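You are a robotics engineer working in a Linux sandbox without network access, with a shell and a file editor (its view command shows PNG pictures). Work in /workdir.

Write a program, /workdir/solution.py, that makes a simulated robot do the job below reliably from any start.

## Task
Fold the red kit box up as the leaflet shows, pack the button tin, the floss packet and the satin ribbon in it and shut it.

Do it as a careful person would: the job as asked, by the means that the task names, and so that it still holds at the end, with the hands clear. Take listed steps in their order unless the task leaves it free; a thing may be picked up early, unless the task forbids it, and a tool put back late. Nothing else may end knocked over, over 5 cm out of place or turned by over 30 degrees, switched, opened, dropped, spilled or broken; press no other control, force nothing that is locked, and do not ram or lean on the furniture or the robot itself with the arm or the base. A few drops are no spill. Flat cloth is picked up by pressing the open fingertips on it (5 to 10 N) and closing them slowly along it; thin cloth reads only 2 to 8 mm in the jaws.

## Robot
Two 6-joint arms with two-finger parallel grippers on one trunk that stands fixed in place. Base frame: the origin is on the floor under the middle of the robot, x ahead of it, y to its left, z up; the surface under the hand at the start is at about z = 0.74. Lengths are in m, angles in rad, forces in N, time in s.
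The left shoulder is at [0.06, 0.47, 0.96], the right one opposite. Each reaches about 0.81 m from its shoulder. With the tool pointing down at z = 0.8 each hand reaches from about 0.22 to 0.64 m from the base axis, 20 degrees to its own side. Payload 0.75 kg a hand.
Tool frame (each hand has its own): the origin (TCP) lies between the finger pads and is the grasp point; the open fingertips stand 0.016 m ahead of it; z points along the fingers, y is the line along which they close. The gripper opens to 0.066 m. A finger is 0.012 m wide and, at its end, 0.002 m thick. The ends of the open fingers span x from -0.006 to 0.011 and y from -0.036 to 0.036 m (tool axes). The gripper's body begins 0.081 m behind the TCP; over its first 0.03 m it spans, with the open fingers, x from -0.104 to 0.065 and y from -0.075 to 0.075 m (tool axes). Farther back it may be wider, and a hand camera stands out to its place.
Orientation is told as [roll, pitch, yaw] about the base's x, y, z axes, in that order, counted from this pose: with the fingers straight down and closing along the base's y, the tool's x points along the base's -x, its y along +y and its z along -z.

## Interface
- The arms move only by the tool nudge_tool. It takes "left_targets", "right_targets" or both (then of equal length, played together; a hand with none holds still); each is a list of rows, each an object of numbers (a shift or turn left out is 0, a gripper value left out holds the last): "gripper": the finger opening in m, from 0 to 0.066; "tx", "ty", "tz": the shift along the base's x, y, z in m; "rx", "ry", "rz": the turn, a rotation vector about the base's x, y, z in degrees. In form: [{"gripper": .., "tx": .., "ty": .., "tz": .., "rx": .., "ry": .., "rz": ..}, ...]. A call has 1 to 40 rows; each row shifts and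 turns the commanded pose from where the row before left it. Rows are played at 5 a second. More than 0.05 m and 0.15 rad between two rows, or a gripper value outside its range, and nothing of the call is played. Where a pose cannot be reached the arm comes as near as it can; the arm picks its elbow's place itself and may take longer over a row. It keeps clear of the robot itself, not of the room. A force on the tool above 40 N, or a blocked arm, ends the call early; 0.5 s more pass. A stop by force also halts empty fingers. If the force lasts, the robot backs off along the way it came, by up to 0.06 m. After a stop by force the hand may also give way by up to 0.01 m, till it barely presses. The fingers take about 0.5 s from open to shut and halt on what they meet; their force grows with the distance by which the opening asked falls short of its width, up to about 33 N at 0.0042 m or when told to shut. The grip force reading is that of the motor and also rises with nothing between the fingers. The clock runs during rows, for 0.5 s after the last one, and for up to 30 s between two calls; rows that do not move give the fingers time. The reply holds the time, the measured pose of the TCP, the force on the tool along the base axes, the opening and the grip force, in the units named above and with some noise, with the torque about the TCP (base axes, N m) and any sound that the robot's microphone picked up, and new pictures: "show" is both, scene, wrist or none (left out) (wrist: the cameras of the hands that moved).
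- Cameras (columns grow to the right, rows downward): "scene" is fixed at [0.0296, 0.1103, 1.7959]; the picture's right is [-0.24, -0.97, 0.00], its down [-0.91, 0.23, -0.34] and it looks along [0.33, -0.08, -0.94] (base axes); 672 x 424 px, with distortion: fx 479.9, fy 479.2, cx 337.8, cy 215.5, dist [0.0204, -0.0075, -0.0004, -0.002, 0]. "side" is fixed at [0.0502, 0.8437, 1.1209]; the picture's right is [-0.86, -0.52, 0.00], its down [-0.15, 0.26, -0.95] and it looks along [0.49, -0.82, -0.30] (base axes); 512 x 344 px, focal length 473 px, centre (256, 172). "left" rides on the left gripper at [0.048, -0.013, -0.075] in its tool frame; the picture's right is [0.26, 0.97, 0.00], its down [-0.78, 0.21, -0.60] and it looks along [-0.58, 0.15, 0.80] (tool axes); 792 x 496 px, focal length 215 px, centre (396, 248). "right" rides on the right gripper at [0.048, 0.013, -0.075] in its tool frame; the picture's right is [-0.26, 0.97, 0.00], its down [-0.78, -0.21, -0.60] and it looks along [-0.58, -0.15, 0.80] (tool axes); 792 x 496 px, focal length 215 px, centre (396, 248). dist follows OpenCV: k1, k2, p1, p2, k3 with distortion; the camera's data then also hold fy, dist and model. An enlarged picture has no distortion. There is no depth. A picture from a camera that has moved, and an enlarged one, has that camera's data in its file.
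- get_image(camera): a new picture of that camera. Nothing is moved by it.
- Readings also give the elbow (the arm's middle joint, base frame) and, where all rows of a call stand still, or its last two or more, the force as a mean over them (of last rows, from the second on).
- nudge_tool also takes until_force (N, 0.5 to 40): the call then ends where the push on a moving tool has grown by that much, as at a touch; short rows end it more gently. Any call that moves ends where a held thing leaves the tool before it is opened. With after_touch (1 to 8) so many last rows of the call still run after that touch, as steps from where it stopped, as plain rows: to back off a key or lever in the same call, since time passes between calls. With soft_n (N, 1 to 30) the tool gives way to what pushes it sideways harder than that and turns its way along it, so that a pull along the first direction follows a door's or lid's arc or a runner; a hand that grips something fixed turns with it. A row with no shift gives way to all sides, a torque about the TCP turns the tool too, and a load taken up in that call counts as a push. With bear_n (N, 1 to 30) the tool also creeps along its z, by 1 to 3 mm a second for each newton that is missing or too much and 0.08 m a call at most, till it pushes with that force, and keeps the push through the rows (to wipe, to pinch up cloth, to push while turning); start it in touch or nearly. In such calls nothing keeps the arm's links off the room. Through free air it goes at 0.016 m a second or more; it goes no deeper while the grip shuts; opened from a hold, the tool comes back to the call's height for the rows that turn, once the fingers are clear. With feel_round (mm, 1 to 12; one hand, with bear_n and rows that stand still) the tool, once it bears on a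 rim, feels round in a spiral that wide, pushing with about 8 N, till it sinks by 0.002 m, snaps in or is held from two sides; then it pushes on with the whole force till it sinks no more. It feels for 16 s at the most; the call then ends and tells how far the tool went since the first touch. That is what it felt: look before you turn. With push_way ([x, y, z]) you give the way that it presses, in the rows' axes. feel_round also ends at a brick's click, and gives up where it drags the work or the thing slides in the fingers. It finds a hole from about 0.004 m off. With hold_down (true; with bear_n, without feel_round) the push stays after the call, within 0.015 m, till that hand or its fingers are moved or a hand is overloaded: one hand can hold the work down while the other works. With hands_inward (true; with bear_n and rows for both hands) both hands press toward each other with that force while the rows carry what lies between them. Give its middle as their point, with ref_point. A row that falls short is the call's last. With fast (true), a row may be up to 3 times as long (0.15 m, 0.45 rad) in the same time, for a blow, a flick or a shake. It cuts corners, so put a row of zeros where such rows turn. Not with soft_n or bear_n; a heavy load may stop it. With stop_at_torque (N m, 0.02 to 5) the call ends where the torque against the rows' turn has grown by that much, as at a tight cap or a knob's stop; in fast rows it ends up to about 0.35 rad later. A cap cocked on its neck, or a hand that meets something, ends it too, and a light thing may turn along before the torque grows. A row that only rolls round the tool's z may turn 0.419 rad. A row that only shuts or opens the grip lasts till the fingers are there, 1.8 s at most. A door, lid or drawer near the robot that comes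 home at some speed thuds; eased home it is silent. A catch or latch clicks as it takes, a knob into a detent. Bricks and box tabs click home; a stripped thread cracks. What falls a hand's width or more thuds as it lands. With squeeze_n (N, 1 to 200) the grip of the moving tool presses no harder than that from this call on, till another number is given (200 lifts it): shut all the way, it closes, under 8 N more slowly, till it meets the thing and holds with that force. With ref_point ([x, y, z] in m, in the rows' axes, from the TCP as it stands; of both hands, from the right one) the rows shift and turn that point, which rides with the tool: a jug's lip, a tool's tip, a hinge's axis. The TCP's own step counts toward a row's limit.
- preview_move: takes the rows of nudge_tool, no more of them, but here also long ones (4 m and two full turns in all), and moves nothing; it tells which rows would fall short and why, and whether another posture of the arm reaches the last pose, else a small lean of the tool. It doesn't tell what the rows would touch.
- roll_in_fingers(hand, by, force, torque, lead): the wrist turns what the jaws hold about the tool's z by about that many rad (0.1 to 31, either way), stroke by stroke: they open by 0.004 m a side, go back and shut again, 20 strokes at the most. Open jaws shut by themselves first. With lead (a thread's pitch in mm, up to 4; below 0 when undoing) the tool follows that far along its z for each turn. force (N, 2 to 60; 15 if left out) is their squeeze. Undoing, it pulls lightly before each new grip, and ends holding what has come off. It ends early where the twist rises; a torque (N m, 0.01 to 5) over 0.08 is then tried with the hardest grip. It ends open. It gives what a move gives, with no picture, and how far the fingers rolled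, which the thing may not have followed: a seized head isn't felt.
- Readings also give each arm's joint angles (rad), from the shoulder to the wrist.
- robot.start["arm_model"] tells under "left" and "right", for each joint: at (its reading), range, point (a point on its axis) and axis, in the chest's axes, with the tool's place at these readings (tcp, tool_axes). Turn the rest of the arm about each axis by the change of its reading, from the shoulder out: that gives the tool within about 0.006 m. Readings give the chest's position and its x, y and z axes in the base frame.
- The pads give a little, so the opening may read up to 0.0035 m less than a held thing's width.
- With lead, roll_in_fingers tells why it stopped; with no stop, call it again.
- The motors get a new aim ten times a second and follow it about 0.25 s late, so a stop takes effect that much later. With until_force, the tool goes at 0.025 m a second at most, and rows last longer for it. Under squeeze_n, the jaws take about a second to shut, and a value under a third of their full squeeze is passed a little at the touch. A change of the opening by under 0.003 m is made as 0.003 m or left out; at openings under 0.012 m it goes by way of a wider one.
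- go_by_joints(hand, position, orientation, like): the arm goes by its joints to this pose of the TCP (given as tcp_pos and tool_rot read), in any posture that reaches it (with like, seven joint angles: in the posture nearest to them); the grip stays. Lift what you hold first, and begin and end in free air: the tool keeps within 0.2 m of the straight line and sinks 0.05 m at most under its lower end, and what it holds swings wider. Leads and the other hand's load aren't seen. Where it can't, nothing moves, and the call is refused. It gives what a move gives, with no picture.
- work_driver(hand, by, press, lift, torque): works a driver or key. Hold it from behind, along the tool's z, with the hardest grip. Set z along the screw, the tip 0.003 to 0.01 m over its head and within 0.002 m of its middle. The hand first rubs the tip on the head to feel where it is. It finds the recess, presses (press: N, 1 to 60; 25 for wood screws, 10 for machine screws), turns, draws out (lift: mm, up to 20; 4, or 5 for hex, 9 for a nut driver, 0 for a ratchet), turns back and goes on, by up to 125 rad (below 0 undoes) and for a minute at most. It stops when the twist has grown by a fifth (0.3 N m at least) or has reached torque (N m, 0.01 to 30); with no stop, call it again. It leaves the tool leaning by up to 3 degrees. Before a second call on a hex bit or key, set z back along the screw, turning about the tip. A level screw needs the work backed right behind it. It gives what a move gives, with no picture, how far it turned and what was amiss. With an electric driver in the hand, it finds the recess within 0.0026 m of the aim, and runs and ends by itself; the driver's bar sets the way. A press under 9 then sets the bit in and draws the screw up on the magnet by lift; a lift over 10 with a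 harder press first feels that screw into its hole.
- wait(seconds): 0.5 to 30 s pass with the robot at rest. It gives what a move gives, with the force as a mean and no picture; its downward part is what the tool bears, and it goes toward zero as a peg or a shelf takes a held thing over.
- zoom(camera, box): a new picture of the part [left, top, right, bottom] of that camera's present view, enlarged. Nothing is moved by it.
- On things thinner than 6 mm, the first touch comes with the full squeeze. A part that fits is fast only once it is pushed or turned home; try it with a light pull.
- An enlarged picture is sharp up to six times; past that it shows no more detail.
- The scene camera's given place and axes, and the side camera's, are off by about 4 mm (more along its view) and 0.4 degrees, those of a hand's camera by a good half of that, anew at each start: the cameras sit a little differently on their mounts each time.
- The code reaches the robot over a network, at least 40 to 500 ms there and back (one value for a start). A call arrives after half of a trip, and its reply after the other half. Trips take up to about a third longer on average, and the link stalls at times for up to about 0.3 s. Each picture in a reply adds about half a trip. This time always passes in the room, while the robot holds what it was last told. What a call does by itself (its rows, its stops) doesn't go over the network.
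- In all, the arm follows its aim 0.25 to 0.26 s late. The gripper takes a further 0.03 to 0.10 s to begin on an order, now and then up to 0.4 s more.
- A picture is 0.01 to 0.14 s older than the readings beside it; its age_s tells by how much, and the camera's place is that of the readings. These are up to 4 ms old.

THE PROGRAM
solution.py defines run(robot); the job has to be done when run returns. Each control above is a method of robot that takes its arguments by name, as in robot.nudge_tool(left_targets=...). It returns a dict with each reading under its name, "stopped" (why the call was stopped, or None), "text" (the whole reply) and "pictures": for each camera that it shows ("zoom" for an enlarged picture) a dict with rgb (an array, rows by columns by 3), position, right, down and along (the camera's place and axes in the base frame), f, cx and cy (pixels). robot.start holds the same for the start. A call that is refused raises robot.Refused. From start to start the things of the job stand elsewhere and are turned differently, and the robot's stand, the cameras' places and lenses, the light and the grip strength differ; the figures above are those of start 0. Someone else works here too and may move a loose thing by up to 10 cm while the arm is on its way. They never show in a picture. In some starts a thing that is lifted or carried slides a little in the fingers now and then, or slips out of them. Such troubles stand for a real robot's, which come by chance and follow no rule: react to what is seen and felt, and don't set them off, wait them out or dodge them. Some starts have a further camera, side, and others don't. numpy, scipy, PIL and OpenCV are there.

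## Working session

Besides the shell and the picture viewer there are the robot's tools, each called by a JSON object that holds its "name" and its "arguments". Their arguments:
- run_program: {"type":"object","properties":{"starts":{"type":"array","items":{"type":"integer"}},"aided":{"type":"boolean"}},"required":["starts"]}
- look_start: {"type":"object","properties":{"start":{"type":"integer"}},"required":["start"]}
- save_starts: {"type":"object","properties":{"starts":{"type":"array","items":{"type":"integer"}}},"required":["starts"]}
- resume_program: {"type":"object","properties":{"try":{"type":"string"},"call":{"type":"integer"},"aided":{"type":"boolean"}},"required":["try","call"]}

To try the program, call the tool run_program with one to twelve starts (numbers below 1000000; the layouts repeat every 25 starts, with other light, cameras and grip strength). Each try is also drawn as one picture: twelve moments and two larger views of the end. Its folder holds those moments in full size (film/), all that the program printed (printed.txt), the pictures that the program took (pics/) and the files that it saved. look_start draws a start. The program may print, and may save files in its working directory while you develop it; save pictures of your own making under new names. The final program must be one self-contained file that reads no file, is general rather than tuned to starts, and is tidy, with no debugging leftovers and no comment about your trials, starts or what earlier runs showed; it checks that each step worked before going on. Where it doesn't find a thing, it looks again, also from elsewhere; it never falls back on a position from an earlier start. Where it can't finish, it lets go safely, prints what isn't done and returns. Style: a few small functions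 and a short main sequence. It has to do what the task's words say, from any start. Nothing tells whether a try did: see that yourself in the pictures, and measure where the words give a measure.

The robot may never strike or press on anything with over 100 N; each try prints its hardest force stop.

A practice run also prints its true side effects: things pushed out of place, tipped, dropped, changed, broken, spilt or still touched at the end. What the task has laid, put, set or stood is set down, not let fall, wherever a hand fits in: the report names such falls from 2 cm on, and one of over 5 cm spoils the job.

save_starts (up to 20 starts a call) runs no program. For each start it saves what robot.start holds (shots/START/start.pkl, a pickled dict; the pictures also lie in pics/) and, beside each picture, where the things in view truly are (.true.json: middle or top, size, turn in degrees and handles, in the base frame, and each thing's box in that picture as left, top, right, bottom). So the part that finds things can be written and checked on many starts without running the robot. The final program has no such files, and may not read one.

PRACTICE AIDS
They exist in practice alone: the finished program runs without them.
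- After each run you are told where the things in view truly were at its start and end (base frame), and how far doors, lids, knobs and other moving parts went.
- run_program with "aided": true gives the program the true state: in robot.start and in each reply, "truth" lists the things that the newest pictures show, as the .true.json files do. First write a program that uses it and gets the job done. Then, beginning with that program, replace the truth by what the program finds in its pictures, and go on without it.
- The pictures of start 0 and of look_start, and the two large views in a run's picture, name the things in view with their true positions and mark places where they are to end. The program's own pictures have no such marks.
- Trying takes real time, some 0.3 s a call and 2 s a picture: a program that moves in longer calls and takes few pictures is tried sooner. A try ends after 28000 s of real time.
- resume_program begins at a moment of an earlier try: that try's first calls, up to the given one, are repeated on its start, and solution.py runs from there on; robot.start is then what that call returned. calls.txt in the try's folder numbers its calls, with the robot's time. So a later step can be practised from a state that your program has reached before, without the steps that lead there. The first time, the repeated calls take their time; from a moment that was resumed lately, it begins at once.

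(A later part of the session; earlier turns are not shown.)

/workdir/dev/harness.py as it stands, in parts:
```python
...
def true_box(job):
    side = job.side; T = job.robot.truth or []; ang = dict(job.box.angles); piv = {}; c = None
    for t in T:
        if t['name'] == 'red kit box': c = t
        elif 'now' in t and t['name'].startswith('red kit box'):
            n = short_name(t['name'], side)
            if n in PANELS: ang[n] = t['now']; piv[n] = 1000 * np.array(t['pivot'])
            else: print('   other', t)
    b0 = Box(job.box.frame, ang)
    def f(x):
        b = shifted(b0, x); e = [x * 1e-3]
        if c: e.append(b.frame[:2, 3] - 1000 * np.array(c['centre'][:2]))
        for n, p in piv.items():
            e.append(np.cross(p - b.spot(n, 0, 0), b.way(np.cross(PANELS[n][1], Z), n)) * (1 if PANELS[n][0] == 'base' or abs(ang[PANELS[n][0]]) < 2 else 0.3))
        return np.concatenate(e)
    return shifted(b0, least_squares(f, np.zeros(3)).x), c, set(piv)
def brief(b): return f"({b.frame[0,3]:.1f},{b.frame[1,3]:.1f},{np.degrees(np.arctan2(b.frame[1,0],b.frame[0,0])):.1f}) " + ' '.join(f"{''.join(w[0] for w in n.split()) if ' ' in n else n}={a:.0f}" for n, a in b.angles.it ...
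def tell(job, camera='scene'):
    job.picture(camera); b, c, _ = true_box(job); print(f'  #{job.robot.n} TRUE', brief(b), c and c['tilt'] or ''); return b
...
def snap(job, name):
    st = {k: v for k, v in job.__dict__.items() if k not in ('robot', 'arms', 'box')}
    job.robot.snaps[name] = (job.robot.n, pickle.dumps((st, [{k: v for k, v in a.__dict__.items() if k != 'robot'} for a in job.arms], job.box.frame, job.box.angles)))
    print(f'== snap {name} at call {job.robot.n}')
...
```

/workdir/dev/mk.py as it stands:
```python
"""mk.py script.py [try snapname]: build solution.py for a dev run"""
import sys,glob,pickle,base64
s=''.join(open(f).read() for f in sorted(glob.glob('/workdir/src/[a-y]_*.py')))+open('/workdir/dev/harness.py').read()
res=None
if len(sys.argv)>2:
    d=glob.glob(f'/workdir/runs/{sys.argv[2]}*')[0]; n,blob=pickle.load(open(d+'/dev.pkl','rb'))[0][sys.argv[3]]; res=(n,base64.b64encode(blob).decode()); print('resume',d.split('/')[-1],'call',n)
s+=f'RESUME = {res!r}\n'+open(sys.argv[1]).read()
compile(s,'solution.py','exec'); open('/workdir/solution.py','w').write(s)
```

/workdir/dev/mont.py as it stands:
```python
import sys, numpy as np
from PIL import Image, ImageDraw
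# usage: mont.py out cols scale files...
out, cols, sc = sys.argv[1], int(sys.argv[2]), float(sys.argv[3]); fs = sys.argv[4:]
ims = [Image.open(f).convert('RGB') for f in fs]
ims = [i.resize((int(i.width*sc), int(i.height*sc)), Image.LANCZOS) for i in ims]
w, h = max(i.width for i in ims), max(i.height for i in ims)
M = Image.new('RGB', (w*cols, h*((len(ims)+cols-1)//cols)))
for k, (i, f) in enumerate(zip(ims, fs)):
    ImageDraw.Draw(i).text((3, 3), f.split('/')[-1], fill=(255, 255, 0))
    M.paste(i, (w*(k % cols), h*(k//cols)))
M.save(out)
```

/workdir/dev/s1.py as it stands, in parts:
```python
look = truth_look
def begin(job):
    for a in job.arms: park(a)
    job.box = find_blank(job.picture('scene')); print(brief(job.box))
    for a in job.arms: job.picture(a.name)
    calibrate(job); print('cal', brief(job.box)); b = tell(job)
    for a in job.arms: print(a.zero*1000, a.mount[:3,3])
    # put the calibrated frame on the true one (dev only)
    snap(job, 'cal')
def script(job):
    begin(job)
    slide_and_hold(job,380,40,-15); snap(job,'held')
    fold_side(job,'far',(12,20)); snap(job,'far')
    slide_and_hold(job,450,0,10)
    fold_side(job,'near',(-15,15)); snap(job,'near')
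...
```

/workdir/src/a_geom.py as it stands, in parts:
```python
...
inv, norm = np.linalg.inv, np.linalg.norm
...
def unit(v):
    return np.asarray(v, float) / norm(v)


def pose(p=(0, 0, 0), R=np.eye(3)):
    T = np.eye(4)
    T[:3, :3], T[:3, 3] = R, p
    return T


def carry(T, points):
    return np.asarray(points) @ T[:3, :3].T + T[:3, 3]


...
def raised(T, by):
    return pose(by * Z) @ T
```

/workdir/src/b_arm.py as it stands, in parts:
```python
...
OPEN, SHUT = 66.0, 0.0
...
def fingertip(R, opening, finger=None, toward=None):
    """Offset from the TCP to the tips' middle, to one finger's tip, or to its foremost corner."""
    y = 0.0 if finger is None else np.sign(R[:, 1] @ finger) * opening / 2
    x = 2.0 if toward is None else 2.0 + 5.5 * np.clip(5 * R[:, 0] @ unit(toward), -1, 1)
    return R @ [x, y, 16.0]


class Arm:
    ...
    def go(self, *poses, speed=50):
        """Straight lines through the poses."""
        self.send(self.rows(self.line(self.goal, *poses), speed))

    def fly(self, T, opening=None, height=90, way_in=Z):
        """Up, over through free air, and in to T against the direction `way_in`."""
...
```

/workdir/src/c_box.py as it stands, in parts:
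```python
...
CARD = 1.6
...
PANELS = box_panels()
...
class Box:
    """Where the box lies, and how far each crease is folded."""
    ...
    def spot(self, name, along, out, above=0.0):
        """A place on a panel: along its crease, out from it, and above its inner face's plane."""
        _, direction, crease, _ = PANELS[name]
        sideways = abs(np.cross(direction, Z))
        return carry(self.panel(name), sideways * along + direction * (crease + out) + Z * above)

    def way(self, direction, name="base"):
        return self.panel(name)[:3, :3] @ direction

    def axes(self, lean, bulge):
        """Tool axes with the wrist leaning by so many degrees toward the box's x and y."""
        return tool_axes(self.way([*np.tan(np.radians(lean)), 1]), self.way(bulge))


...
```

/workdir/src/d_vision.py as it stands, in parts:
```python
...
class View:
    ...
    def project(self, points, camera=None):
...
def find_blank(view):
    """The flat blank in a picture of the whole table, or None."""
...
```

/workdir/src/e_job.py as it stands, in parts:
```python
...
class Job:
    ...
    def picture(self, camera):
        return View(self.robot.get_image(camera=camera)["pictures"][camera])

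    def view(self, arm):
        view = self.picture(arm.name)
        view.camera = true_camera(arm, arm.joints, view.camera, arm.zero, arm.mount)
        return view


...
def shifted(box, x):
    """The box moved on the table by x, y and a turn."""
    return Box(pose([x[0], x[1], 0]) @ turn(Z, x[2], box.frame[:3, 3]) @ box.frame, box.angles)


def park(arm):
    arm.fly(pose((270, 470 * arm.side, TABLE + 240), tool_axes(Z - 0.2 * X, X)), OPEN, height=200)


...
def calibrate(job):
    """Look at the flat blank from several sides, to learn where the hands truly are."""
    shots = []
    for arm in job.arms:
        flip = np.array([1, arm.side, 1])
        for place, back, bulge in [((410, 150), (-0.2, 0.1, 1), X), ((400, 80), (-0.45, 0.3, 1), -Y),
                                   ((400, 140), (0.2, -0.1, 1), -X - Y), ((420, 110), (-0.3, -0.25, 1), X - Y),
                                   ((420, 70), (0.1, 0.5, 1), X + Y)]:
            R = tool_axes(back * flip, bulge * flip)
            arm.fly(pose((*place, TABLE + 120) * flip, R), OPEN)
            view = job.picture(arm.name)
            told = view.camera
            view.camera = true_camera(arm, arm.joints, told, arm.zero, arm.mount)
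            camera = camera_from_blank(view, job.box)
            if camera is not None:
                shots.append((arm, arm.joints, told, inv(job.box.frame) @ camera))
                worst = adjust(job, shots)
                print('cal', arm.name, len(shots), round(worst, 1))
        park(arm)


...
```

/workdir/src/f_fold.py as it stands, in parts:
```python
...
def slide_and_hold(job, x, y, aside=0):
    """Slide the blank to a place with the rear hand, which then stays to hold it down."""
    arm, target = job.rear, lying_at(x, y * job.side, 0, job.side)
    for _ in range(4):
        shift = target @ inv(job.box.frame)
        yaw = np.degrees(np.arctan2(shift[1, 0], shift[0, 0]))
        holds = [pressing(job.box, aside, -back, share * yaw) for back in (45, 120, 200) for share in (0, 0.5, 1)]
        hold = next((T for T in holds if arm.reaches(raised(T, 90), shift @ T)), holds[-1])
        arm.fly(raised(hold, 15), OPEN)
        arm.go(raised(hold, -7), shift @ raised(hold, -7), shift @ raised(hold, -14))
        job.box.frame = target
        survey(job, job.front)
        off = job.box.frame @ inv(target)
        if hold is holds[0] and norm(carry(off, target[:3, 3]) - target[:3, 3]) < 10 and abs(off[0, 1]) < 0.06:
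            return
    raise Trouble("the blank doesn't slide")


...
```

```bash
cd /workdir; grep -v '^ *$' runs/012_start6/printed.txt | cut -c1-150 | head -80;  grep -v '^ *$' runs/012_start0/printed.txt | cut -c1-150 | sed -n '26,45p'
```

```text
#1 t=3 l fly<park err[ 0.1 -0.4  7.7] rot[-0.5 -1.4  0.1] F[ 4.1 -1.2  2.3] w=66.0
#2 t=6 r fly<park err[-2.5  0.9  3.8] rot[ 0.3 -1.   0.1] F[4.3 2.  2.1] w=66.0
(440.0,-67.5,4.0) 
#6 t=11 l fly<calibrate err[-2.9 -0.5 -0.5] rot[ 0.1 -0.2 -0.1] F[-5.1  5.9  0.6] w=66.0
cal left 1 0.1
#8 t=16 l fly<calibrate err[-0.  -0.5  1.2] rot[ 0.2  0.1 -0.1] F[ 1.7 -1.6  2.4] w=66.0
cal left 2 0.2
#10 t=19 l fly<calibrate err[ 0.9 -0.8  0.2] rot[0.1 0.  0.1] F[-5.9  5.   0.1] w=66.0
cal left 3 0.4
#12 t=24 l fly<calibrate err[-0.5  0.1 -1.3] rot[ 0.1  0.4 -0.3] F[ 6.2 -8.9 -2. ] w=66.0
cal left 4 1.3
#14 t=29 l fly<calibrate err[ 1.3  0.2 -1. ] rot[ 0.2 -0.1 -0.1] F[ 8.3 -6.7 -2.2] w=66.0
cal left 5 1.5
#16 t=34 l fly<park err[ 1.4 -0.4  2.9] rot[-0.  -1.2  0.2] F[ 3.7 -2.4  3.5] w=66.0
#17 t=37 r fly<calibrate err[ 1.9 -1.9  1.1] rot[-0.1  0.2  0.1] F[-4.6 -4.7  0.5] w=66.0
cal right 6 1.4
#19 t=41 r fly<calibrate err[1.8 0.9 0.8] rot[ 0.1  0.  -0.1] F[0.6 0.3 3.2] w=66.0
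cal right 7 1.4
#21 t=45 r fly<calibrate err[-0.6  1.   0.1] rot[-0.1 -0.1 -0.1] F[-6.4 -5.4  0.7] w=66.0
cal right 8 1.5
#23 t=50 r fly<calibrate err[-1.2 -0.4 -1.8] rot[0.2 0.3 0.4] F[ 7.2  8.6 -2.2] w=66.0
cal right 9 1.5
#25 t=55 r fly<calibrate err[ 0.2  0.5 -1.5] rot[-0.1  0.1  0.1] F[ 6.6  7.1 -2.6] w=66.0
cal right 10 1.9
#27 t=60 r fly<park err[ 1.7 -0.4  1.5] rot[ 0.2 -1.1  0.1] F[3.5 2.1 1.7] w=66.0
cal (444.7,-67.9,4.5) 
  #28 TRUE (442.9,-66.1,4.9)  
[-15.1  -3.1   6.1  18.6 -35.7 -35.6] [-4.1  2.4  4.5]
[ -3.6  -1.1  -2.    5.6   1.2 -41.4] [-2.1 -3.   0.6]
== snap cal at call 28
#29 t=65 l fly<slide_and_hold err[-2.6 -1.5  0.2] rot[-0.8 -0.1 -0.2] F[ 1.7 -1.8  2.2] w=66.0
#30 t=68 l go<slide_and_hold err[10.1 -2.5 13.3] rot[-1.7 -0.9  0.7] F[-0.6  3.7 14.9] w=65.8
#31 t=73 r fly<survey err[-0.4  0.3  0.9] rot[ 0.5 -0.3 -0. ] F[-5.6 -4.6  1.3] w=66.0
  #32 TRUE (407.0,-52.6,3.0)  
#33 t=76 l fly<slide_and_hold err[-0.2  4.5 -3.5] rot[0.3 0.5 0.3] F[-5.   5.2  2.4] w=66.0
#34 t=78 l go<slide_and_hold err[10.8 -3.3 13. ] rot[-1.7 -1.   0.9] F[ 2.8  1.2 14.4] w=65.8
#35 t=79 r fly<survey err[-0.3  1.5  1.2] rot[ 0.6 -0.3 -0.1] F[-2.  -3.1  1.8] w=66.0
  #36 TRUE (393.0,-47.8,2.1)  
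#37 t=82 l fly<slide_and_hold err[-0.5 -2.8  3.4] rot[-0.5 -0.3 -0. ] F[ 1.  -1.2  3.1] w=66.0
#38 t=84 l go<slide_and_hold err[ 4.8 -5.6 13.6] rot[-1.6 -0.8  0.4] F[-0.1  3.1 14.1] w=66.0
#39 t=86 r fly<survey err[-0.9  1.1  0.5] rot[ 0.1  0.  -0.1] F[-4.4 -4.6 -0.1] w=66.0
  #40 TRUE (386.0,-42.6,1.7)  
== snap held at call 40
#41 t=89 r fly<scoop err[ 1.5 -1.5  1.7] rot[-0.1 -0.  -0.2] F[0.1 1.8 1.5] w=66.0
#42 t=93 r go<scoop err[ 0.  -1.9 -3.7] rot[-0.3  0.1  0.2] F[10.3  7.3 -3.5] w=66.0
#43 t=96 r go<fold_side err[-0.3 -0.3 -1. ] rot[-0.2  0.1 -0.1] F[-8.5 -5.4  2.1] w=66.0
#44 t=98 r fly<survey err[ 0.9 -1.4 -0.9] rot[0.1 0.1 0.1] F[ 5.6  5.7 -2.8] w=66.0
  #45 TRUE (383.0,-45.6,-0.1)  
== snap far at call 45
#46 t=102 l fly<slide_and_hold err[ 1.9  1.7 -0.2] rot[-0.2 -0.1  0. ] F[-0.3 -0.2  1.9] w=66.0
#47 t=105 l go<slide_and_hold err[ -1.6 -11.4  13. ] rot[-1.2 -0.3 -0.3] F[-11.9   6.5  11.5] w=66.0
#48 t=106 r fly<survey err[ 0.1 -0.5  0.2] rot[-0.3 -0.   0.2] F[-6.4 -4.8  0.9] w=66.0
  #49 TRUE (437.0,-19.7,-0.5)  
#50 t=109 l fly<slide_and_hold err[-1.8 -3.   2.2] rot[-0.3 -0.2 -0.5] F[ 1.3 -1.   3.2] w=66.0
#51 t=112 l go<slide_and_hold err[ -4.  -11.4  13.1] rot[-1.4 -0.2 -0.3] F[-8.9  4.3 16.6] w=66.0
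#52 t=113 r fly<survey err[ 0.3 -0.2  0.8] rot[-0.3 -0.   0.2] F[-6.9 -6.   0.6] w=66.0
  #53 TRUE (447.0,-9.5,-0.3)  
#54 t=116 r fly<scoop err[-1.1 -0.1 -1.3] rot[ 0.1  0.2 -0.1] F[1.3 0.9 2.5] w=66.0
#55 t=120 r go<scoop err[-0.1 -1.6 -1.9] rot[ 0.1  0.3 -0.6] F[-2.   0.1 -4.5] w=66.0
#56 t=123 r go<fold_side err[ 0.8  0.6 -1.8] rot[ 0.1  0.1 -0.3] F[ 5.4  6.3 -4.1] w=66.0
#57 t=126 r fly<survey err[-1.9 -0.3 -0.8] rot[-0.1  0.1  0.1] F[2.2 3.  0.2] w=66.0
  #58 TRUE (448.0,-9.6,-0.4)  
== snap near at call 58
#59 t=128 r fly<fold_ear err[10.4  4.2 23.8] rot[ 1.7 -1.7 -0.3] F[-12.3  -6.6  21.1] w=0.0
#60 t=132 r go<fold_ear err[-3.7 -1.6 -9.2] rot[-0.6  0.9  0.1] F[ 9.7  5.5 -4.6] w=0.0
#61 t=134 r fly<survey err[-2.8 -1.1 -8.7] rot[-0.3  0.3 -0.1] F[ 8.1  5.2 -3.2] w=0.0
  #62 TRUE (453.0,-7.3,1.2)  
  #63 !! stopped in row 10 (right hand): the force on the tool passed its limit at 51 N (the readings are from after the stop); the commanded pose is 
#63 t=137 r fly<fold_ear err[0. 0. 0.] rot[0. 0. 0.] F[ 3.9  4.4 -1.4] w=0.3
Traceback (most recent call last):
  File "solution.py", line 712, in run
    script(job)
    ~~~~~~^^^^^
  File "solution.py", line 733, in script
    fold_ear(job,job.front,'near front ear',(0,28),Y); survey(job,job.front); snap(job,'ears')
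    ~~~~~~~~^^^^^^^^^^^^^^^^^^^^^^^^^^^^^^^^^^^^^^^^^
  File "solution.py", line 646, in fold_ear
    arm.fly(path[0], SHUT)
    ~~~~~~~^^^^^^^^^^^^^^^
  File "solution.py", line 207, in fly
cal (401.2,38.4,-4.6) 
  #28 TRUE (405.0,35.9,-4.9)  
[  2.5  -4.    7.3   6.8  26.5 -25.8] [-1.   2.2 -0.2]
[-7.5 -5.8  3.8 45.7  4.6 24.6] [-3.5 -0.5  4. ]
== snap cal at call 28
#29 t=66 r fly<slide_and_hold err[-1.7  0.4 -0.3] rot[ 0.2  0.  -0. ] F[-0.1 -0.6  3.5] w=66.0
#30 t=68 r go<slide_and_hold err[ 9.7  1.7 12.8] rot[ 1.4 -0.8 -1. ] F[ 0.9 -3.9 12.5] w=65.8
#31 t=72 l fly<survey err[ 1.2 -1.   0.6] rot[-0.3 -0.4  0.3] F[-5.4  5.3  0.9] w=66.0
  #32 TRUE (401.3,37.6,-4.5)  
#33 t=76 r fly<slide_and_hold err[ 2.9 -0.9  1.9] rot[ 0.3 -0.2 -0.1] F[-0.9  0.7  3.1] w=66.0
#34 t=78 r go<slide_and_hold err[11.   1.2 12.7] rot[ 1.4 -0.8 -0.8] F[ 0.5 -6.4 14.9] w=65.8
#35 t=79 l fly<survey err[ 0.8 -1.6  0.6] rot[-0.3 -0.4  0.2] F[-3.5  4.4  1.2] w=66.0
  #36 TRUE (391.4,40.3,-4.1)  
#37 t=82 r fly<slide_and_hold err[0.1 1.4 1. ] rot[ 0.1 -0.2 -0.2] F[1.7 1.9 3.7] w=66.0
#38 t=84 r go<slide_and_hold err[ 5.1  4.9 13.1] rot[ 1.2 -0.6 -0.2] F[-5.9 -9.9 16.1] w=65.8
#39 t=85 l fly<survey err[ 0.3 -2.2  1.2] rot[-0.3 -0.2 -0.2] F[-3.3  2.5  0.8] w=66.0
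  #40 TRUE (388.3,42.8,-3.7)  
#41 t=88 r fly<slide_and_hold err[0.9 1.8 0. ] rot[ 0.2 -0.  -0. ] F[1.1 1.  2.4] w=66.0
#42 t=90 r go<slide_and_hold err[ 4.9  5.8 12.7] rot[ 1.6 -0.6 -0.1] F[ 0.  -2.7 14.9] w=66.0
#43 t=91 l fly<survey err[ 0.3 -2.2  1.2] rot[-0.3 -0.2 -0.2] F[-2.7  1.5  1.5] w=66.0
```

```bash
cd /workdir; cat dev/e4.py dev/e5.py; grep -v '^ *$' runs/010_start0/printed.txt | cut -c1-170 | head -30
```

```text
import io, contextlib
def R(t,yaw=0,pitch=0): t=np.radians(t); return rotv([0,0,yaw])@rotv([pitch,0,0])@axes([np.sin(t),0,-np.cos(t)],[-1,0,0])   # top leans to the box middle
def pinch(b, bias, sq, angs, turn, press=0.016, yaw=0, pitch=0, y=-20):
    out=[]
    with contextlib.redirect_stdout(io.StringIO()):
        Rb=R(bias,yaw,pitch)
        w=b.at('left',(104,y,40),Rb,g=0.066); b.move(left=[w],squeeze_n=200); b.see('left')
        w=b.at('left',(104.5,y,10),Rb); b.move(left=[w]); b.settle('left',w); b.see('left')
        p,Rc=b.cmd['left']; b.move(left=[(p-[0,0,press],Rc,None)],step=0.006); out+=[b.where('left',(2,33,16)),b.where('left',(2,-33,16)),b.last['left_wrist_force'][2]]
        p,Rc=b.cmd['left']
        b.move(left=[(p,Rc,0.05)],hold=1,squeeze_n=sq); out.append((b.last['left_gripper_width'],b.last['left_grip_force']))
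        piv=p+Rc@np.array([0,0.029,0.016]); ax=b.Bh['left'][:3,1]
        for a in angs:
            Q=rotv(-a*ax); b.move(left=[(piv+Q@(p-piv),Q@Rc,None)],turn=turn,show='wrist')
            out.append((a,b.ang['side+'],b.last['left_gripper_width'],b.last['left_grip_force']))
            if b.ang['side+']<1 and a>6: break
        p,Rc=b.cmd['left']; b.move(left=[(p,Rc,0.066)],hold=2)
        b.move(left=[(p+[0,0,0.04],Rc,0.066)],show='wrist'); out.append(('rest',b.ang['side+']))
    print((bias,sq,turn,press,yaw,pitch),*out)
    return b.ang['side+']
def run(robot):
    b = Dev(robot)
    b.move(right=[((0.35,-0.45,1.0), DOWN, None)], left=[b.at('left',(105,-40,100),R(0))],quiet=True)
    b.see('left')
    for a in [(-3.5,2),(-3.5,4),(-3.5,8)]:
        if pinch(b, *a, (6,10,16,24,35,45), 0.08)>3: break
    else:
        for kw in [dict(yaw=10),dict(pitch=15),dict(pitch=-15)]:
            if pinch(b, -3.5,4, (6,10,16,24,35,45), 0.08,**kw)>3: break
    b.save(); print('\n'*1500)
import io, contextlib
def scoop(b, t, push, spin=0, g=0.066, skew=0, path=[(0,-10),(0,18)]):
    out=[]; a=np.radians(t)
    Rl=rotv([0,0,skew])@axes([0,np.sin(a),-np.cos(a)],[0,-1,0])@rotv([0,0,spin]); off=(2,g*500,16)
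    if abs(spin)==90: off=(7.5 if Rl[2,0]<0 else -3.5,0,16)
    with contextlib.redirect_stdout(io.StringIO()):
        b.move(left=[b.at('left',(0,-197,35),Rl,off,g)]); b.see('left')
        w=b.at('left',(0,-196,8),Rl,off); b.move(left=[w]); b.settle('left',w)
        p,Rc=b.cmd['left']; B=b.Bh['left'][:3,:3]
        b.move(left=[(p+B@[0,0,-0.016],Rc,None)],step=0.006); out+=[b.where('left',off),b.last['left_wrist_force']]
        for dy,dz in path:
            b.move(left=[(p+B@[0,(push+dy)/1e3,dz/1e3],Rc,None)],step=0.004,show='wrist' if dz>0 else None)
            out.append(f"| {b.where('left',off)} F={b.last['left_wrist_force']}")
        out.append(f"=> {b.ang['inner']+b.ang['top']+b.ang['front']:.0f}")
        b.move(left=[b.at('left',(0,-225,20),Rl,off)]); 
    print((t,push,spin,g,skew),*out)
def run(robot):
    b = Dev(robot)
    Rr = axes([-0.25,-0.25,-1],[0,-1,0])
    b.move(right=[b.at('right',(0,55,60),Rr,g=0.0)], left=[b.at('left',(0,-170,150),axes([0,0,-1],[0,-1,0]))],quiet=True)
    b.see('right');b.see('left')
    b.move(right=[b.at('right',(0,55,10),Rr)],quiet=True); b.move(right=[b.at('right',(0,55,-18),Rr)], step=0.008)
    for t in (45,35,25,15,0,-15):
        scoop(b,t,18)
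    scoop(b,25,12); scoop(b,25,25); scoop(b,25,18,skew=20); scoop(b,25,18,skew=-20)
    scoop(b,45,18,g=0); scoop(b,25,18,g=0); scoop(b,0,18,g=0)
    scoop(b,0,18,spin=90,g=0); scoop(b,25,18,spin=90,g=0)
    b.save(); print('\n'*1500)
   see right 152 154 0.07 [0.3989 0.0365 0.741 ]
   see left 223 226 0.1 [0.4026 0.0271 0.7434]
#5 t=5.5 right p=[ 0.3946 -0.0214  0.7582] err_mm=[ 1.   0.8 18.6] err_deg=[ 1.3 -1.3  0.3] F=[-7.5, -10.2, 19.7] w=0.0 gf=25.8
(45, 18, 0, 0.066, 0) [   4.  -197.4   -2.3] [-12.8, 7.6, 19.9] | [  -0.2 -195.3   -2.2] F=[-10.2, 14.4, 16.5] | [  -1.6 -191.6   12.6] F=[4.6, 2.5, -5.5] => 11
(35, 18, 0, 0.066, 0) [   0.5 -196.4   -1.9] [-11.1, 8.1, 16.9] | [  -4.9 -189.9   -1.6] F=[-4.6, 8.2, 6.5] | [   0.7 -180.2   16.2] F=[4.5, -2.1, -6.1] => 21
(25, 18, 0, 0.066, 0) [   1.  -195.7   -2.1] [-10.5, 6.9, 15.2] | [  -1.9 -192.8   -1.8] F=[-10.3, 12.4, 9.6] | [  -2.1 -190.6   14.4] F=[1.4, 6.1, -5.4] => 16
(15, 18, 0, 0.066, 0) [  -0.1 -195.7   -3.3] [-5.3, 4.5, 13.4] | [  -1.4 -193.2   -3.3] F=[-10.3, 13.6, 9.8] | [  -1.4 -191.5   12.9] F=[1.1, 5.2, -4.0] => 14
(0, 18, 0, 0.066, 0) [  -0.3 -196.1    0.3] [-11.6, 9.3, 18.6] | [  -4.6 -193.     1. ] F=[-9.8, 13.7, 13.0] | [   1.9 -183.9   11.7] F=[0.8, -0.6, -4.3] => 1
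(-15, 18, 0, 0.066, 0) [  -2.4 -199.5   19.3] [-11.1, 8.0, 21.6] | [  -9.2 -195.7   19.7] F=[-8.6, 13.6, 15.8] | [  -0.2 -184.    27.5] F=[2.2, -1.8, -5.0] => 1
(25, 12, 0, 0.066, 0) [  -1.2 -198.1   -2.1] [-9.5, 6.7, 13.7] | [  -3.4 -194.    -2.1] F=[-7.4, 7.0, 4.6] | [   0.1 -191.1   16.2] F=[2.4, 2.0, -5.3] => 15
(25, 25, 0, 0.066, 0) [   0.9 -196.    -1.7] [-3.7, 4.6, 15.3] | [  -2.6 -190.6   -1.8] F=[-6.2, 11.8, 11.9] | [   6.3 -172.9   15.2] F=[5.2, -2.8, -4.1] => 3
(25, 18, 0, 0.066, 20) [   1.9 -197.    -1.9] [-10.5, 7.7, 17.7] | [  -0.9 -186.6   -1.5] F=[-3.9, 6.7, 7.3] | [   6.7 -180.7   12.7] F=[2.1, -1.3, -4.2] => 2
(25, 18, 0, 0.066, -20) [   1.3 -198.5   -1.3] [-11.3, 9.5, 17.7] | [  -2.8 -188.5   -1.2] F=[-6.7, 9.8, 10.0] | [   6.1 -180.1   11.6] F=[0.1, -0.1, -4.0] => 2
(45, 18, 0, 0, 0) [   0.4 -195.7   -1.7] [-12.8, 9.9, 18.7] | [  -6.8 -190.2   -1.4] F=[-5.2, 8.7, 8.1] | [  -1.4 -178.6   16.1] F=[4.1, -1.7, -5.5] => 2
(25, 18, 0, 0, 0) [  -1.5 -196.8   -1.1] [-8.8, 9.4, 15.9] | [  -4.8 -185.9   -1. ] F=[-4.3, 8.6, 5.8] | [   2.1 -179.7   14.5] F=[1.2, -0.4, -4.8] => 2
(0, 18, 0, 0, 0) [  -0.8 -196.6   -1.7] [-7.3, 7.9, 10.2] | [  -1.3 -178.2   -0.5] F=[-5.7, 5.4, 3.2] | [   1.6 -180.3   14.2] F=[2.8, -3.3, -4.0] => 1
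(0, 18, 90, 0, 0) [  -0.7 -196.5   -2.3] [-6.3, 6.2, 10.5] | [  -6.5 -187.6   -2.9] F=[-6.7, 10.7, 4.1] | [   1.  -183.8   11.7] F=[2.8, -1.1, -4.7] => 0
(25, 18, 90, 0, 0) [  -0.1 -195.7   -0.7] [-8.0, 8.1, 14.4] | [  -4.  -180.8    0. ] F=[-5.2, 5.5, 5.1] | [   1.1 -179.6   15.5] F=[4.9, -3.9, -5.7] => 0
```

```bash
cd /workdir; python3 - <<'E'
s=open('dev/harness.py').read()
s=s.replace("    b0 = Box(job.box.frame, ang)\n","    G = getattr(job, 'G', np.eye(4)); b0 = Box(inv(G) @ job.box.frame, ang)\n")
s=s.replace("    return shifted(b0, least_squares(f, np.zeros(3)).x), c, set(piv)","    return Box(G @ shifted(b0, least_squares(f, np.zeros(3)).x).frame, ang), c, set(piv)")
s=s.replace("def run(robot):",'''def begin(job):
    VERB[0] = 0
    for a in job.arms: park(a)
    job.box = find_blank(job.picture('scene'))
    calibrate(job); print('cal', brief(job.box)); b = tell(job); job.G = job.box.frame @ inv(b.frame)
    snap(job, 'cal'); VERB[0] = 1
def tip_in_box(job, arm, finger=None):
    T = arm.tool; return carry(inv(job.box.frame), T[:3, 3] + fingertip(T[:3, :3], arm.opening, finger, -Z)) + [0, 0, CARD / 2]
def force(job, arm): return inv(job.box.frame)[:3, :3] @ job.robot.last[arm.name + '_wrist_force']
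def zoom_at(job, arm, p, size=70):
    v = job.view(arm); u = v.project(p)
    job.robot.zoom(camera=arm.name, box=[int(max(0, u[0]-size)), int(max(0, u[1]-size*.63)), int(min(791, u[0]+size)), int(min(495, u[1]+size*.63))])
def run(robot):''')
open('dev/harness.py','w').write(s)
s=open('src/f_fold.py').read()
s=s.replace("arm.go(raised(hold, -7), shift @ raised(hold, -7), shift @ raised(hold, -14))","""low, lead = raised(hold, -10), pose(8 * unit(carry(shift, hold[:3, 3]) - hold[:3, 3]))
        arm.go(low)
        arm.go(lead @ shift @ low)
        arm.go(raised(shift @ hold, -18))""")
s=s.replace("< 10 and abs(off[0, 1]) < 0.06","< 12 and abs(off[0, 1]) < 0.09")
open('src/f_fold.py','w').write(s)
E
sed -i "/print('cal', arm.name/d; s/worst = adjust/adjust/" src/e_job.py
cat > dev/s2.py <<'E'
look = truth_look
def trial(job, lean, depth, push, rise=10, zoom=False):
    arm, box, name, along, length = job.front, job.box, 'far side', 45, 52
    R = box.axes(lean, Y); outward = box.way(X)
    at = lambda out, h: pose(box.spot(name, along, out, h - CARD / 2) - fingertip(R, OPEN, outward, -Z), R)
    o = []
    def note():
        o.append(f"{tip_in_box(job, arm, outward)[[0,2]]}F{force(job, arm)[[0,2]]}")
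        if zoom: zoom_at(job, arm, box.spot(name, along, 50))
    arm.fly(at(length + 7, 15), OPEN, height=25)
    arm.go(at(length + 7, -depth), speed=25); note()
    arm.go(at(length - push, -depth), speed=25); note()
    arm.go(at(length - push, rise), speed=25); note()
    job.picture(arm.name); b = true_box(job)[0]
    print(lean, depth, push, *o, '=>', b.angles[name])
    arm.go(at(length + 12, rise + 3)); look(job, arm)
    return b.angles[name]
def script(job):
    begin(job)
    slide_and_hold(job,380,40,-15); snap(job,'held'); VERB[0] = 0
    trial(job, (12, 20), 5, 10, zoom=True)
    for lean, depth, push in [((12, 20), 12, 10), ((25, 20), 5, 10), ((12, 0), 5, 10), ((22, 5), 5, 10), ((22, 5), 12, 10)]:
        try:
            if trial(job, lean, depth, push) > 28: break
        except Trouble as e: print(e)
E
python3 dev/mk.py dev/s2.py
```

```text
(no output)
```

{"name": "run_program", "arguments": {"starts": [6], "aided": true}}

```text
start 6: the program ran to its end; ended at 115 s after 64 calls; force stops 0; side effects: kit box is still touched; picture: runs/013_start6/film.png
truly, at the start (base frame, m): red kit box middle [0.443, -0.066, 0.741], turned 5.0 degrees; button tin middle [0.654, 0.322, 0.749], turned 73.0 degrees; red kit box inside top [0.443, -0.065, 0.742], turned 5.0 degrees; floss packet middle [0.349, 0.343, 0.749], turned 29.0 degrees; satin ribbon middle [0.47, -0.402, 0.749], turned 156.0 degrees; red kit box lid middle [0.424, 0.151, 0.741], turned to 0.0 degrees (shut 90.0, open 0.0); red kit box left front ear middle [0.346, -0.186, 0.741], turned to -0.0 degrees (shut 90.0, open 0.0); red kit box left lid wing middle [0.326, 0.146, 0.741], turned to 0.0 degrees (shut 90.0, open 0.0); red kit box front wall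 middle [0.452, -0.177, 0.741], turned to -0.0 degrees (shut 90.0, open 0.0); red kit box lid flap middle [0.415, 0.253, 0.741], turned to 0.0 degrees (shut 90.0, open 0.0); red kit box wall top middle [0.454, -0.205, 0.741], turned to -0.0 degrees (shut 90.0, open 0.0); red kit box inner wall middle [0.457, -0.233, 0.741], turned to -0.0 degrees (shut 90.0, open 0.0); red kit box left side middle [0.336, -0.075, 0.741], turned to -0.0 degrees (shut 90.0, open 0.0); red kit box back wall middle [0.433, 0.044, 0.741], turned to -0.0 degrees (shut 90.0, open 0.0); red kit box right lid wing middle [0.522, 0.163, 0.741], turned to 0.0 degrees (shut 90.0, open 0.0); red kit box left back ear middle [0.327, 0.034, 0.741], turned to 0.0 degrees (shut 90.0, open 0.0)
truly, at the end (base frame, m): red kit box middle [0.382, -0.05, 0.741], turned -2.0 degrees; button tin middle [0.654, 0.322, 0.749], turned 73.0 degrees; red kit box inside top [0.382, -0.049, 0.742], turned -2.0 degrees; floss packet middle [0.349, 0.343, 0.749], turned 29.0 degrees; satin ribbon middle [0.47, -0.402, 0.749], turned 156.0 degrees; red kit box right side middle [0.489, -0.054, 0.741], turned to -0.0 degrees (shut 90.0, open 0.0); red kit box back wall middle [0.386, 0.06, 0.741], turned to 0.0 degrees (shut 90.0, open 0.0); red kit box right front ear middle [0.485, -0.165, 0.741], turned to 0.0 degrees (shut 90.0, open 0.0); red kit box left side middle [0.275, -0.047, 0.741], turned to 0.0 degrees (shut 90.0, open 0.0); red kit box left back ear middle [0.279, 0.063, 0.741], turned to 0.2 degrees (shut 90.0, open 0.0); red kit box right back ear middle [0.493, 0.056, 0.741], turned to 0.0 degrees (shut 90.0, open 0.0); red kit box front wall middle [0.378, -0.161, 0.741], turned to 0.0 degrees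 (shut 90.0, open 0.0); red kit box wall top middle [0.377, -0.189, 0.741], turned to -0.0 degrees (shut 90.0, open 0.0); red kit box lid middle [0.39, 0.167, 0.741], turned to -0.0 degrees (shut 90.0, open 0.0); red kit box inner wall middle [0.376, -0.217, 0.741], turned to -0.0 degrees (shut 90.0, open 0.0); red kit box left front ear middle [0.272, -0.158, 0.741], turned to 0.0 degrees (shut 90.0, open 0.0)
truly, parts that move: red kit box lid turns from 90 (shut) to 0 (open) degrees: 0 at the start, 0 to 0 on the way, -0 at the end; red kit box left front ear turns from 90 (shut) to 0 (open) degrees: -0 at the start, -0 to -0 on the way, 0 at the end; red kit box left lid wing turns from 90 (shut) to 0 (open) degrees: 0 at the start, 0 to 0 on the way, 0 at the end; red kit box front wall turns from 90 (shut) to 0 (open) degrees: -0 at the start, -0 to 0.1 on the way, 0 at the end; red kit box lid flap turns from 90 (shut) to 0 (open) degrees: 0 at the start, 0 to 0 on the way, 0 at the end; red kit box wall top turns from 90 (shut) to 0 (open) degrees: -0 at the start, -0 to -0 on the way, -0 at the end; red kit box inner wall turns from 90 (shut) to 0 (open) degrees: -0 at the start, -0 to -0 on the way, -0 at the end; red kit box left side turns from 90 (shut) to 0 (open) degrees: -0 at the start, -0 to -0 on the way, 0 at the end

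  #38 TRUE (387.1,-50.2,0.9)  
#39 t=88 l fly<slide_and_hold err[-2.  -2.2  2.7] rot[-0.1 -0.2 -0.6] F[0.5 0.7 2.9] w=66.0
#40 t=90 l go<slide_and_hold err[ 0.6 -4.7  9.6] rot[-0.9 -0.3  0.1] F[-4.7  6.2 13.6] w=66.0
#41 t=91 l go<slide_and_hold err[ 4.2 -6.   9.7] rot[-1.2 -0.5  0.7] F[ 5.7 -7.8  1.8] w=65.8
#42 t=93 l go<slide_and_hold err[ 5.7 -6.7 18. ] rot[-1.7 -0.7  0.7] F[-9.1 10.9 19.1] w=66.0
#43 t=94 r fly<survey err[-1.2  0.6 -1.2] rot[ 0.1 -0.  -0.2] F[-4.1 -4.5  0.4] w=66.0
  #44 TRUE (388.2,-46.5,0.7)  
== snap held at call 44
(12, 20) 5 10 [144.6   0.2]F[-0.2  2.7] [133.3   0.7]F[14.4 -1.1] [128.7   6. ]F[ 6.6 -5.3] => 6.4
  #57 TRUE (386.1,-50.0,-1.1)  
(12, 20) 12 10 [140.5  -0.1]F[-6.4 13. ] [136.4   1. ]F[12.4  0.9] [130.    8.8]F[12.4 -6.3] => 8.5
  #64 TRUE (384.1,-51.9,-2.2)  
the right hand can't reach [ 499. -103.  784.]
the right hand can't reach [ 493. -103.  781.]
the right hand can't reach [ 498. -103.  782.]
the right hand can't reach [ 498. -103.  782.]
```

```bash
cd /workdir; d=$(ls -d runs/* | tail -1); grep -v '^ *$' $d/printed.txt | cut -c1-190; python3 dev/mont.py /tmp/a.png 3 0.65 $(ls $d/pics/*zoom.png)
```

```text
cal (444.9,-68.0,4.5) 
  #26 TRUE (442.9,-66.1,4.9)  
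== snap cal at call 26
#27 t=66 l fly<slide_and_hold err[-2.4 -0.3 -1.4] rot[-0.3 -0.  -0.1] F[-0.6  1.2  1.8] w=66.0
#28 t=67 l go<slide_and_hold err[ 0.  -4.1 10.1] rot[-0.8 -0.3 -0.3] F[-8.4  9.5  9. ] w=66.0
#29 t=70 l go<slide_and_hold err[ 8.7 -2.3  9.3] rot[-1.2 -0.9  1. ] F[ 7.7 -8.1  1.3] w=65.5
#30 t=72 l go<slide_and_hold err[ 4.3 -5.8 17.4] rot[-2.  -0.6  0.3] F[-7.2 10.1 18.6] w=66.0
#31 t=76 r fly<survey err[-0.6  0.2 -0.5] rot[ 0.7 -0.4  0.2] F[-4.4 -4.1  1.5] w=66.0
  #32 TRUE (400.1,-56.3,1.9)  
#33 t=79 l fly<slide_and_hold err[3.6 0.5 2. ] rot[-0.4 -0.1  0. ] F[ 1.8 -1.6  2.8] w=66.0
#34 t=81 l go<slide_and_hold err[ 4.6 -1.3  9. ] rot[-0.8 -0.1  0.3] F[-7.8  8.4 12.4] w=66.0
#35 t=82 l go<slide_and_hold err[ 8.8 -2.2  9.5] rot[-1.1 -0.8  1.4] F[ 7.5 -7.9  1.2] w=65.5
#36 t=84 l go<slide_and_hold err[ 6.9 -5.1 16.9] rot[-1.6 -0.8  0.4] F[-7.4 12.3 17.1] w=66.0
#37 t=85 r fly<survey err[-0.8  0.1 -1.4] rot[ 0.6 -0.3  0.2] F[-4.2 -4.1  1. ] w=66.0
  #38 TRUE (387.1,-50.2,0.9)  
#39 t=88 l fly<slide_and_hold err[-2.  -2.2  2.7] rot[-0.1 -0.2 -0.6] F[0.5 0.7 2.9] w=66.0
#40 t=90 l go<slide_and_hold err[ 0.6 -4.7  9.6] rot[-0.9 -0.3  0.1] F[-4.7  6.2 13.6] w=66.0
#41 t=91 l go<slide_and_hold err[ 4.2 -6.   9.7] rot[-1.2 -0.5  0.7] F[ 5.7 -7.8  1.8] w=65.8
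#42 t=93 l go<slide_and_hold err[ 5.7 -6.7 18. ] rot[-1.7 -0.7  0.7] F[-9.1 10.9 19.1] w=66.0
#43 t=94 r fly<survey err[-1.2  0.6 -1.2] rot[ 0.1 -0.  -0.2] F[-4.1 -4.5  0.4] w=66.0
  #44 TRUE (388.2,-46.5,0.7)  
== snap held at call 44
(12, 20) 5 10 [144.6   0.2]F[-0.2  2.7] [133.3   0.7]F[14.4 -1.1] [128.7   6. ]F[ 6.6 -5.3] => 6.4
  #57 TRUE (386.1,-50.0,-1.1)  
(12, 20) 12 10 [140.5  -0.1]F[-6.4 13. ] [136.4   1. ]F[12.4  0.9] [130.    8.8]F[12.4 -6.3] => 8.5
  #64 TRUE (384.1,-51.9,-2.2)  
the right hand can't reach [ 499. -103.  784.]
the right hand can't reach [ 493. -103.  781.]
the right hand can't reach [ 498. -103.  782.]
the right hand can't reach [ 498. -103.  782.]
```

View /tmp/a.png

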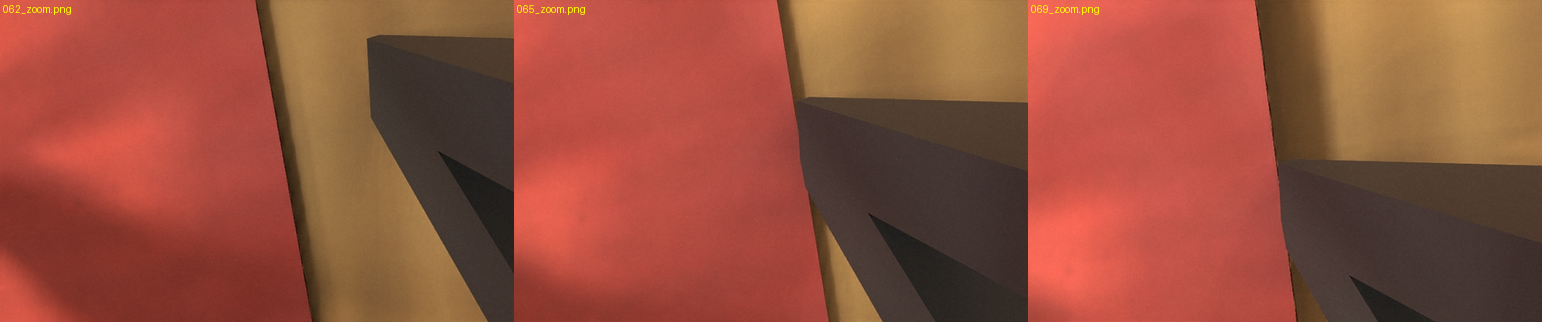

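```bash
cd /workdir; cat > dev/s3.py <<'E'
look = truth_look
def trial(job, name, lean, depth, push, top=20, speed=25):
    arm, box, along, length = job.front, job.box, 30, 52
    R = box.axes(lean, Y); outward = box.way(PANELS[name][1])
    at = lambda out, h: pose(box.spot(name, along, out, h - CARD / 2) - fingertip(R, OPEN, outward, -Z), R)
    o = []
    def note(): o.append(f"{tip_in_box(job, arm, outward)[[0,2]]}F{force(job, arm)[[0,2]]}")
    arm.fly(at(length + 5, 12), OPEN, height=20)
    arm.go(at(length + 5, -depth), at(length - push, -depth), speed=25); note()
    arm.go(*[at(length * np.cos(a) - push * np.cos(a), length * np.sin(a) - push * np.sin(a)) for a in np.radians(np.linspace(0, top, 4))], speed=speed); note()
    job.picture(arm.name); b = true_box(job)[0]
    print(name, lean, depth, push, speed, *o, '=>', b.angles[name])
    arm.go(at(length + 12, 18)); job.picture(arm.name); job.box = true_box(job)[0]; a = job.box.angles[name]; job.box.angles[name] = 0
    if a > 1.5: print('rest', a); raise StopIteration
def script(job):
    begin(job); VERB[0] = 0
    slide_and_hold(job,375,70,-15); snap(job,'held')
    try:
      for a in [((12, 20), 12, 8), ((12, 20), 12, 14), ((22, 20), 12, 8), ((22, 20), 12, 14), ((15, 8), 12, 8), ((15, 8), 12, 14), ((22, 20), 18, 11)]:
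        try: trial(job, 'far side', *a, top=17)
        except Trouble as e: print(e)
    except StopIteration: pass
    slide_and_hold(job,450,0,10); snap(job,'held2')
    try:
      for a in [((-15, 15), 12, 8), ((-15, 15), 12, 14), ((-25, 0), 12, 8), ((-25, 0), 12, 14), ((-35, -10), 12, 8), ((-35, -10), 12, 14), ((-25, 0), 18, 11)]:
        try: trial(job, 'near side', *a, top=17)
        except Trouble as e: print(e)
    except StopIteration: pass
E
python3 dev/mk.py dev/s3.py
```

```text
(no output)
```

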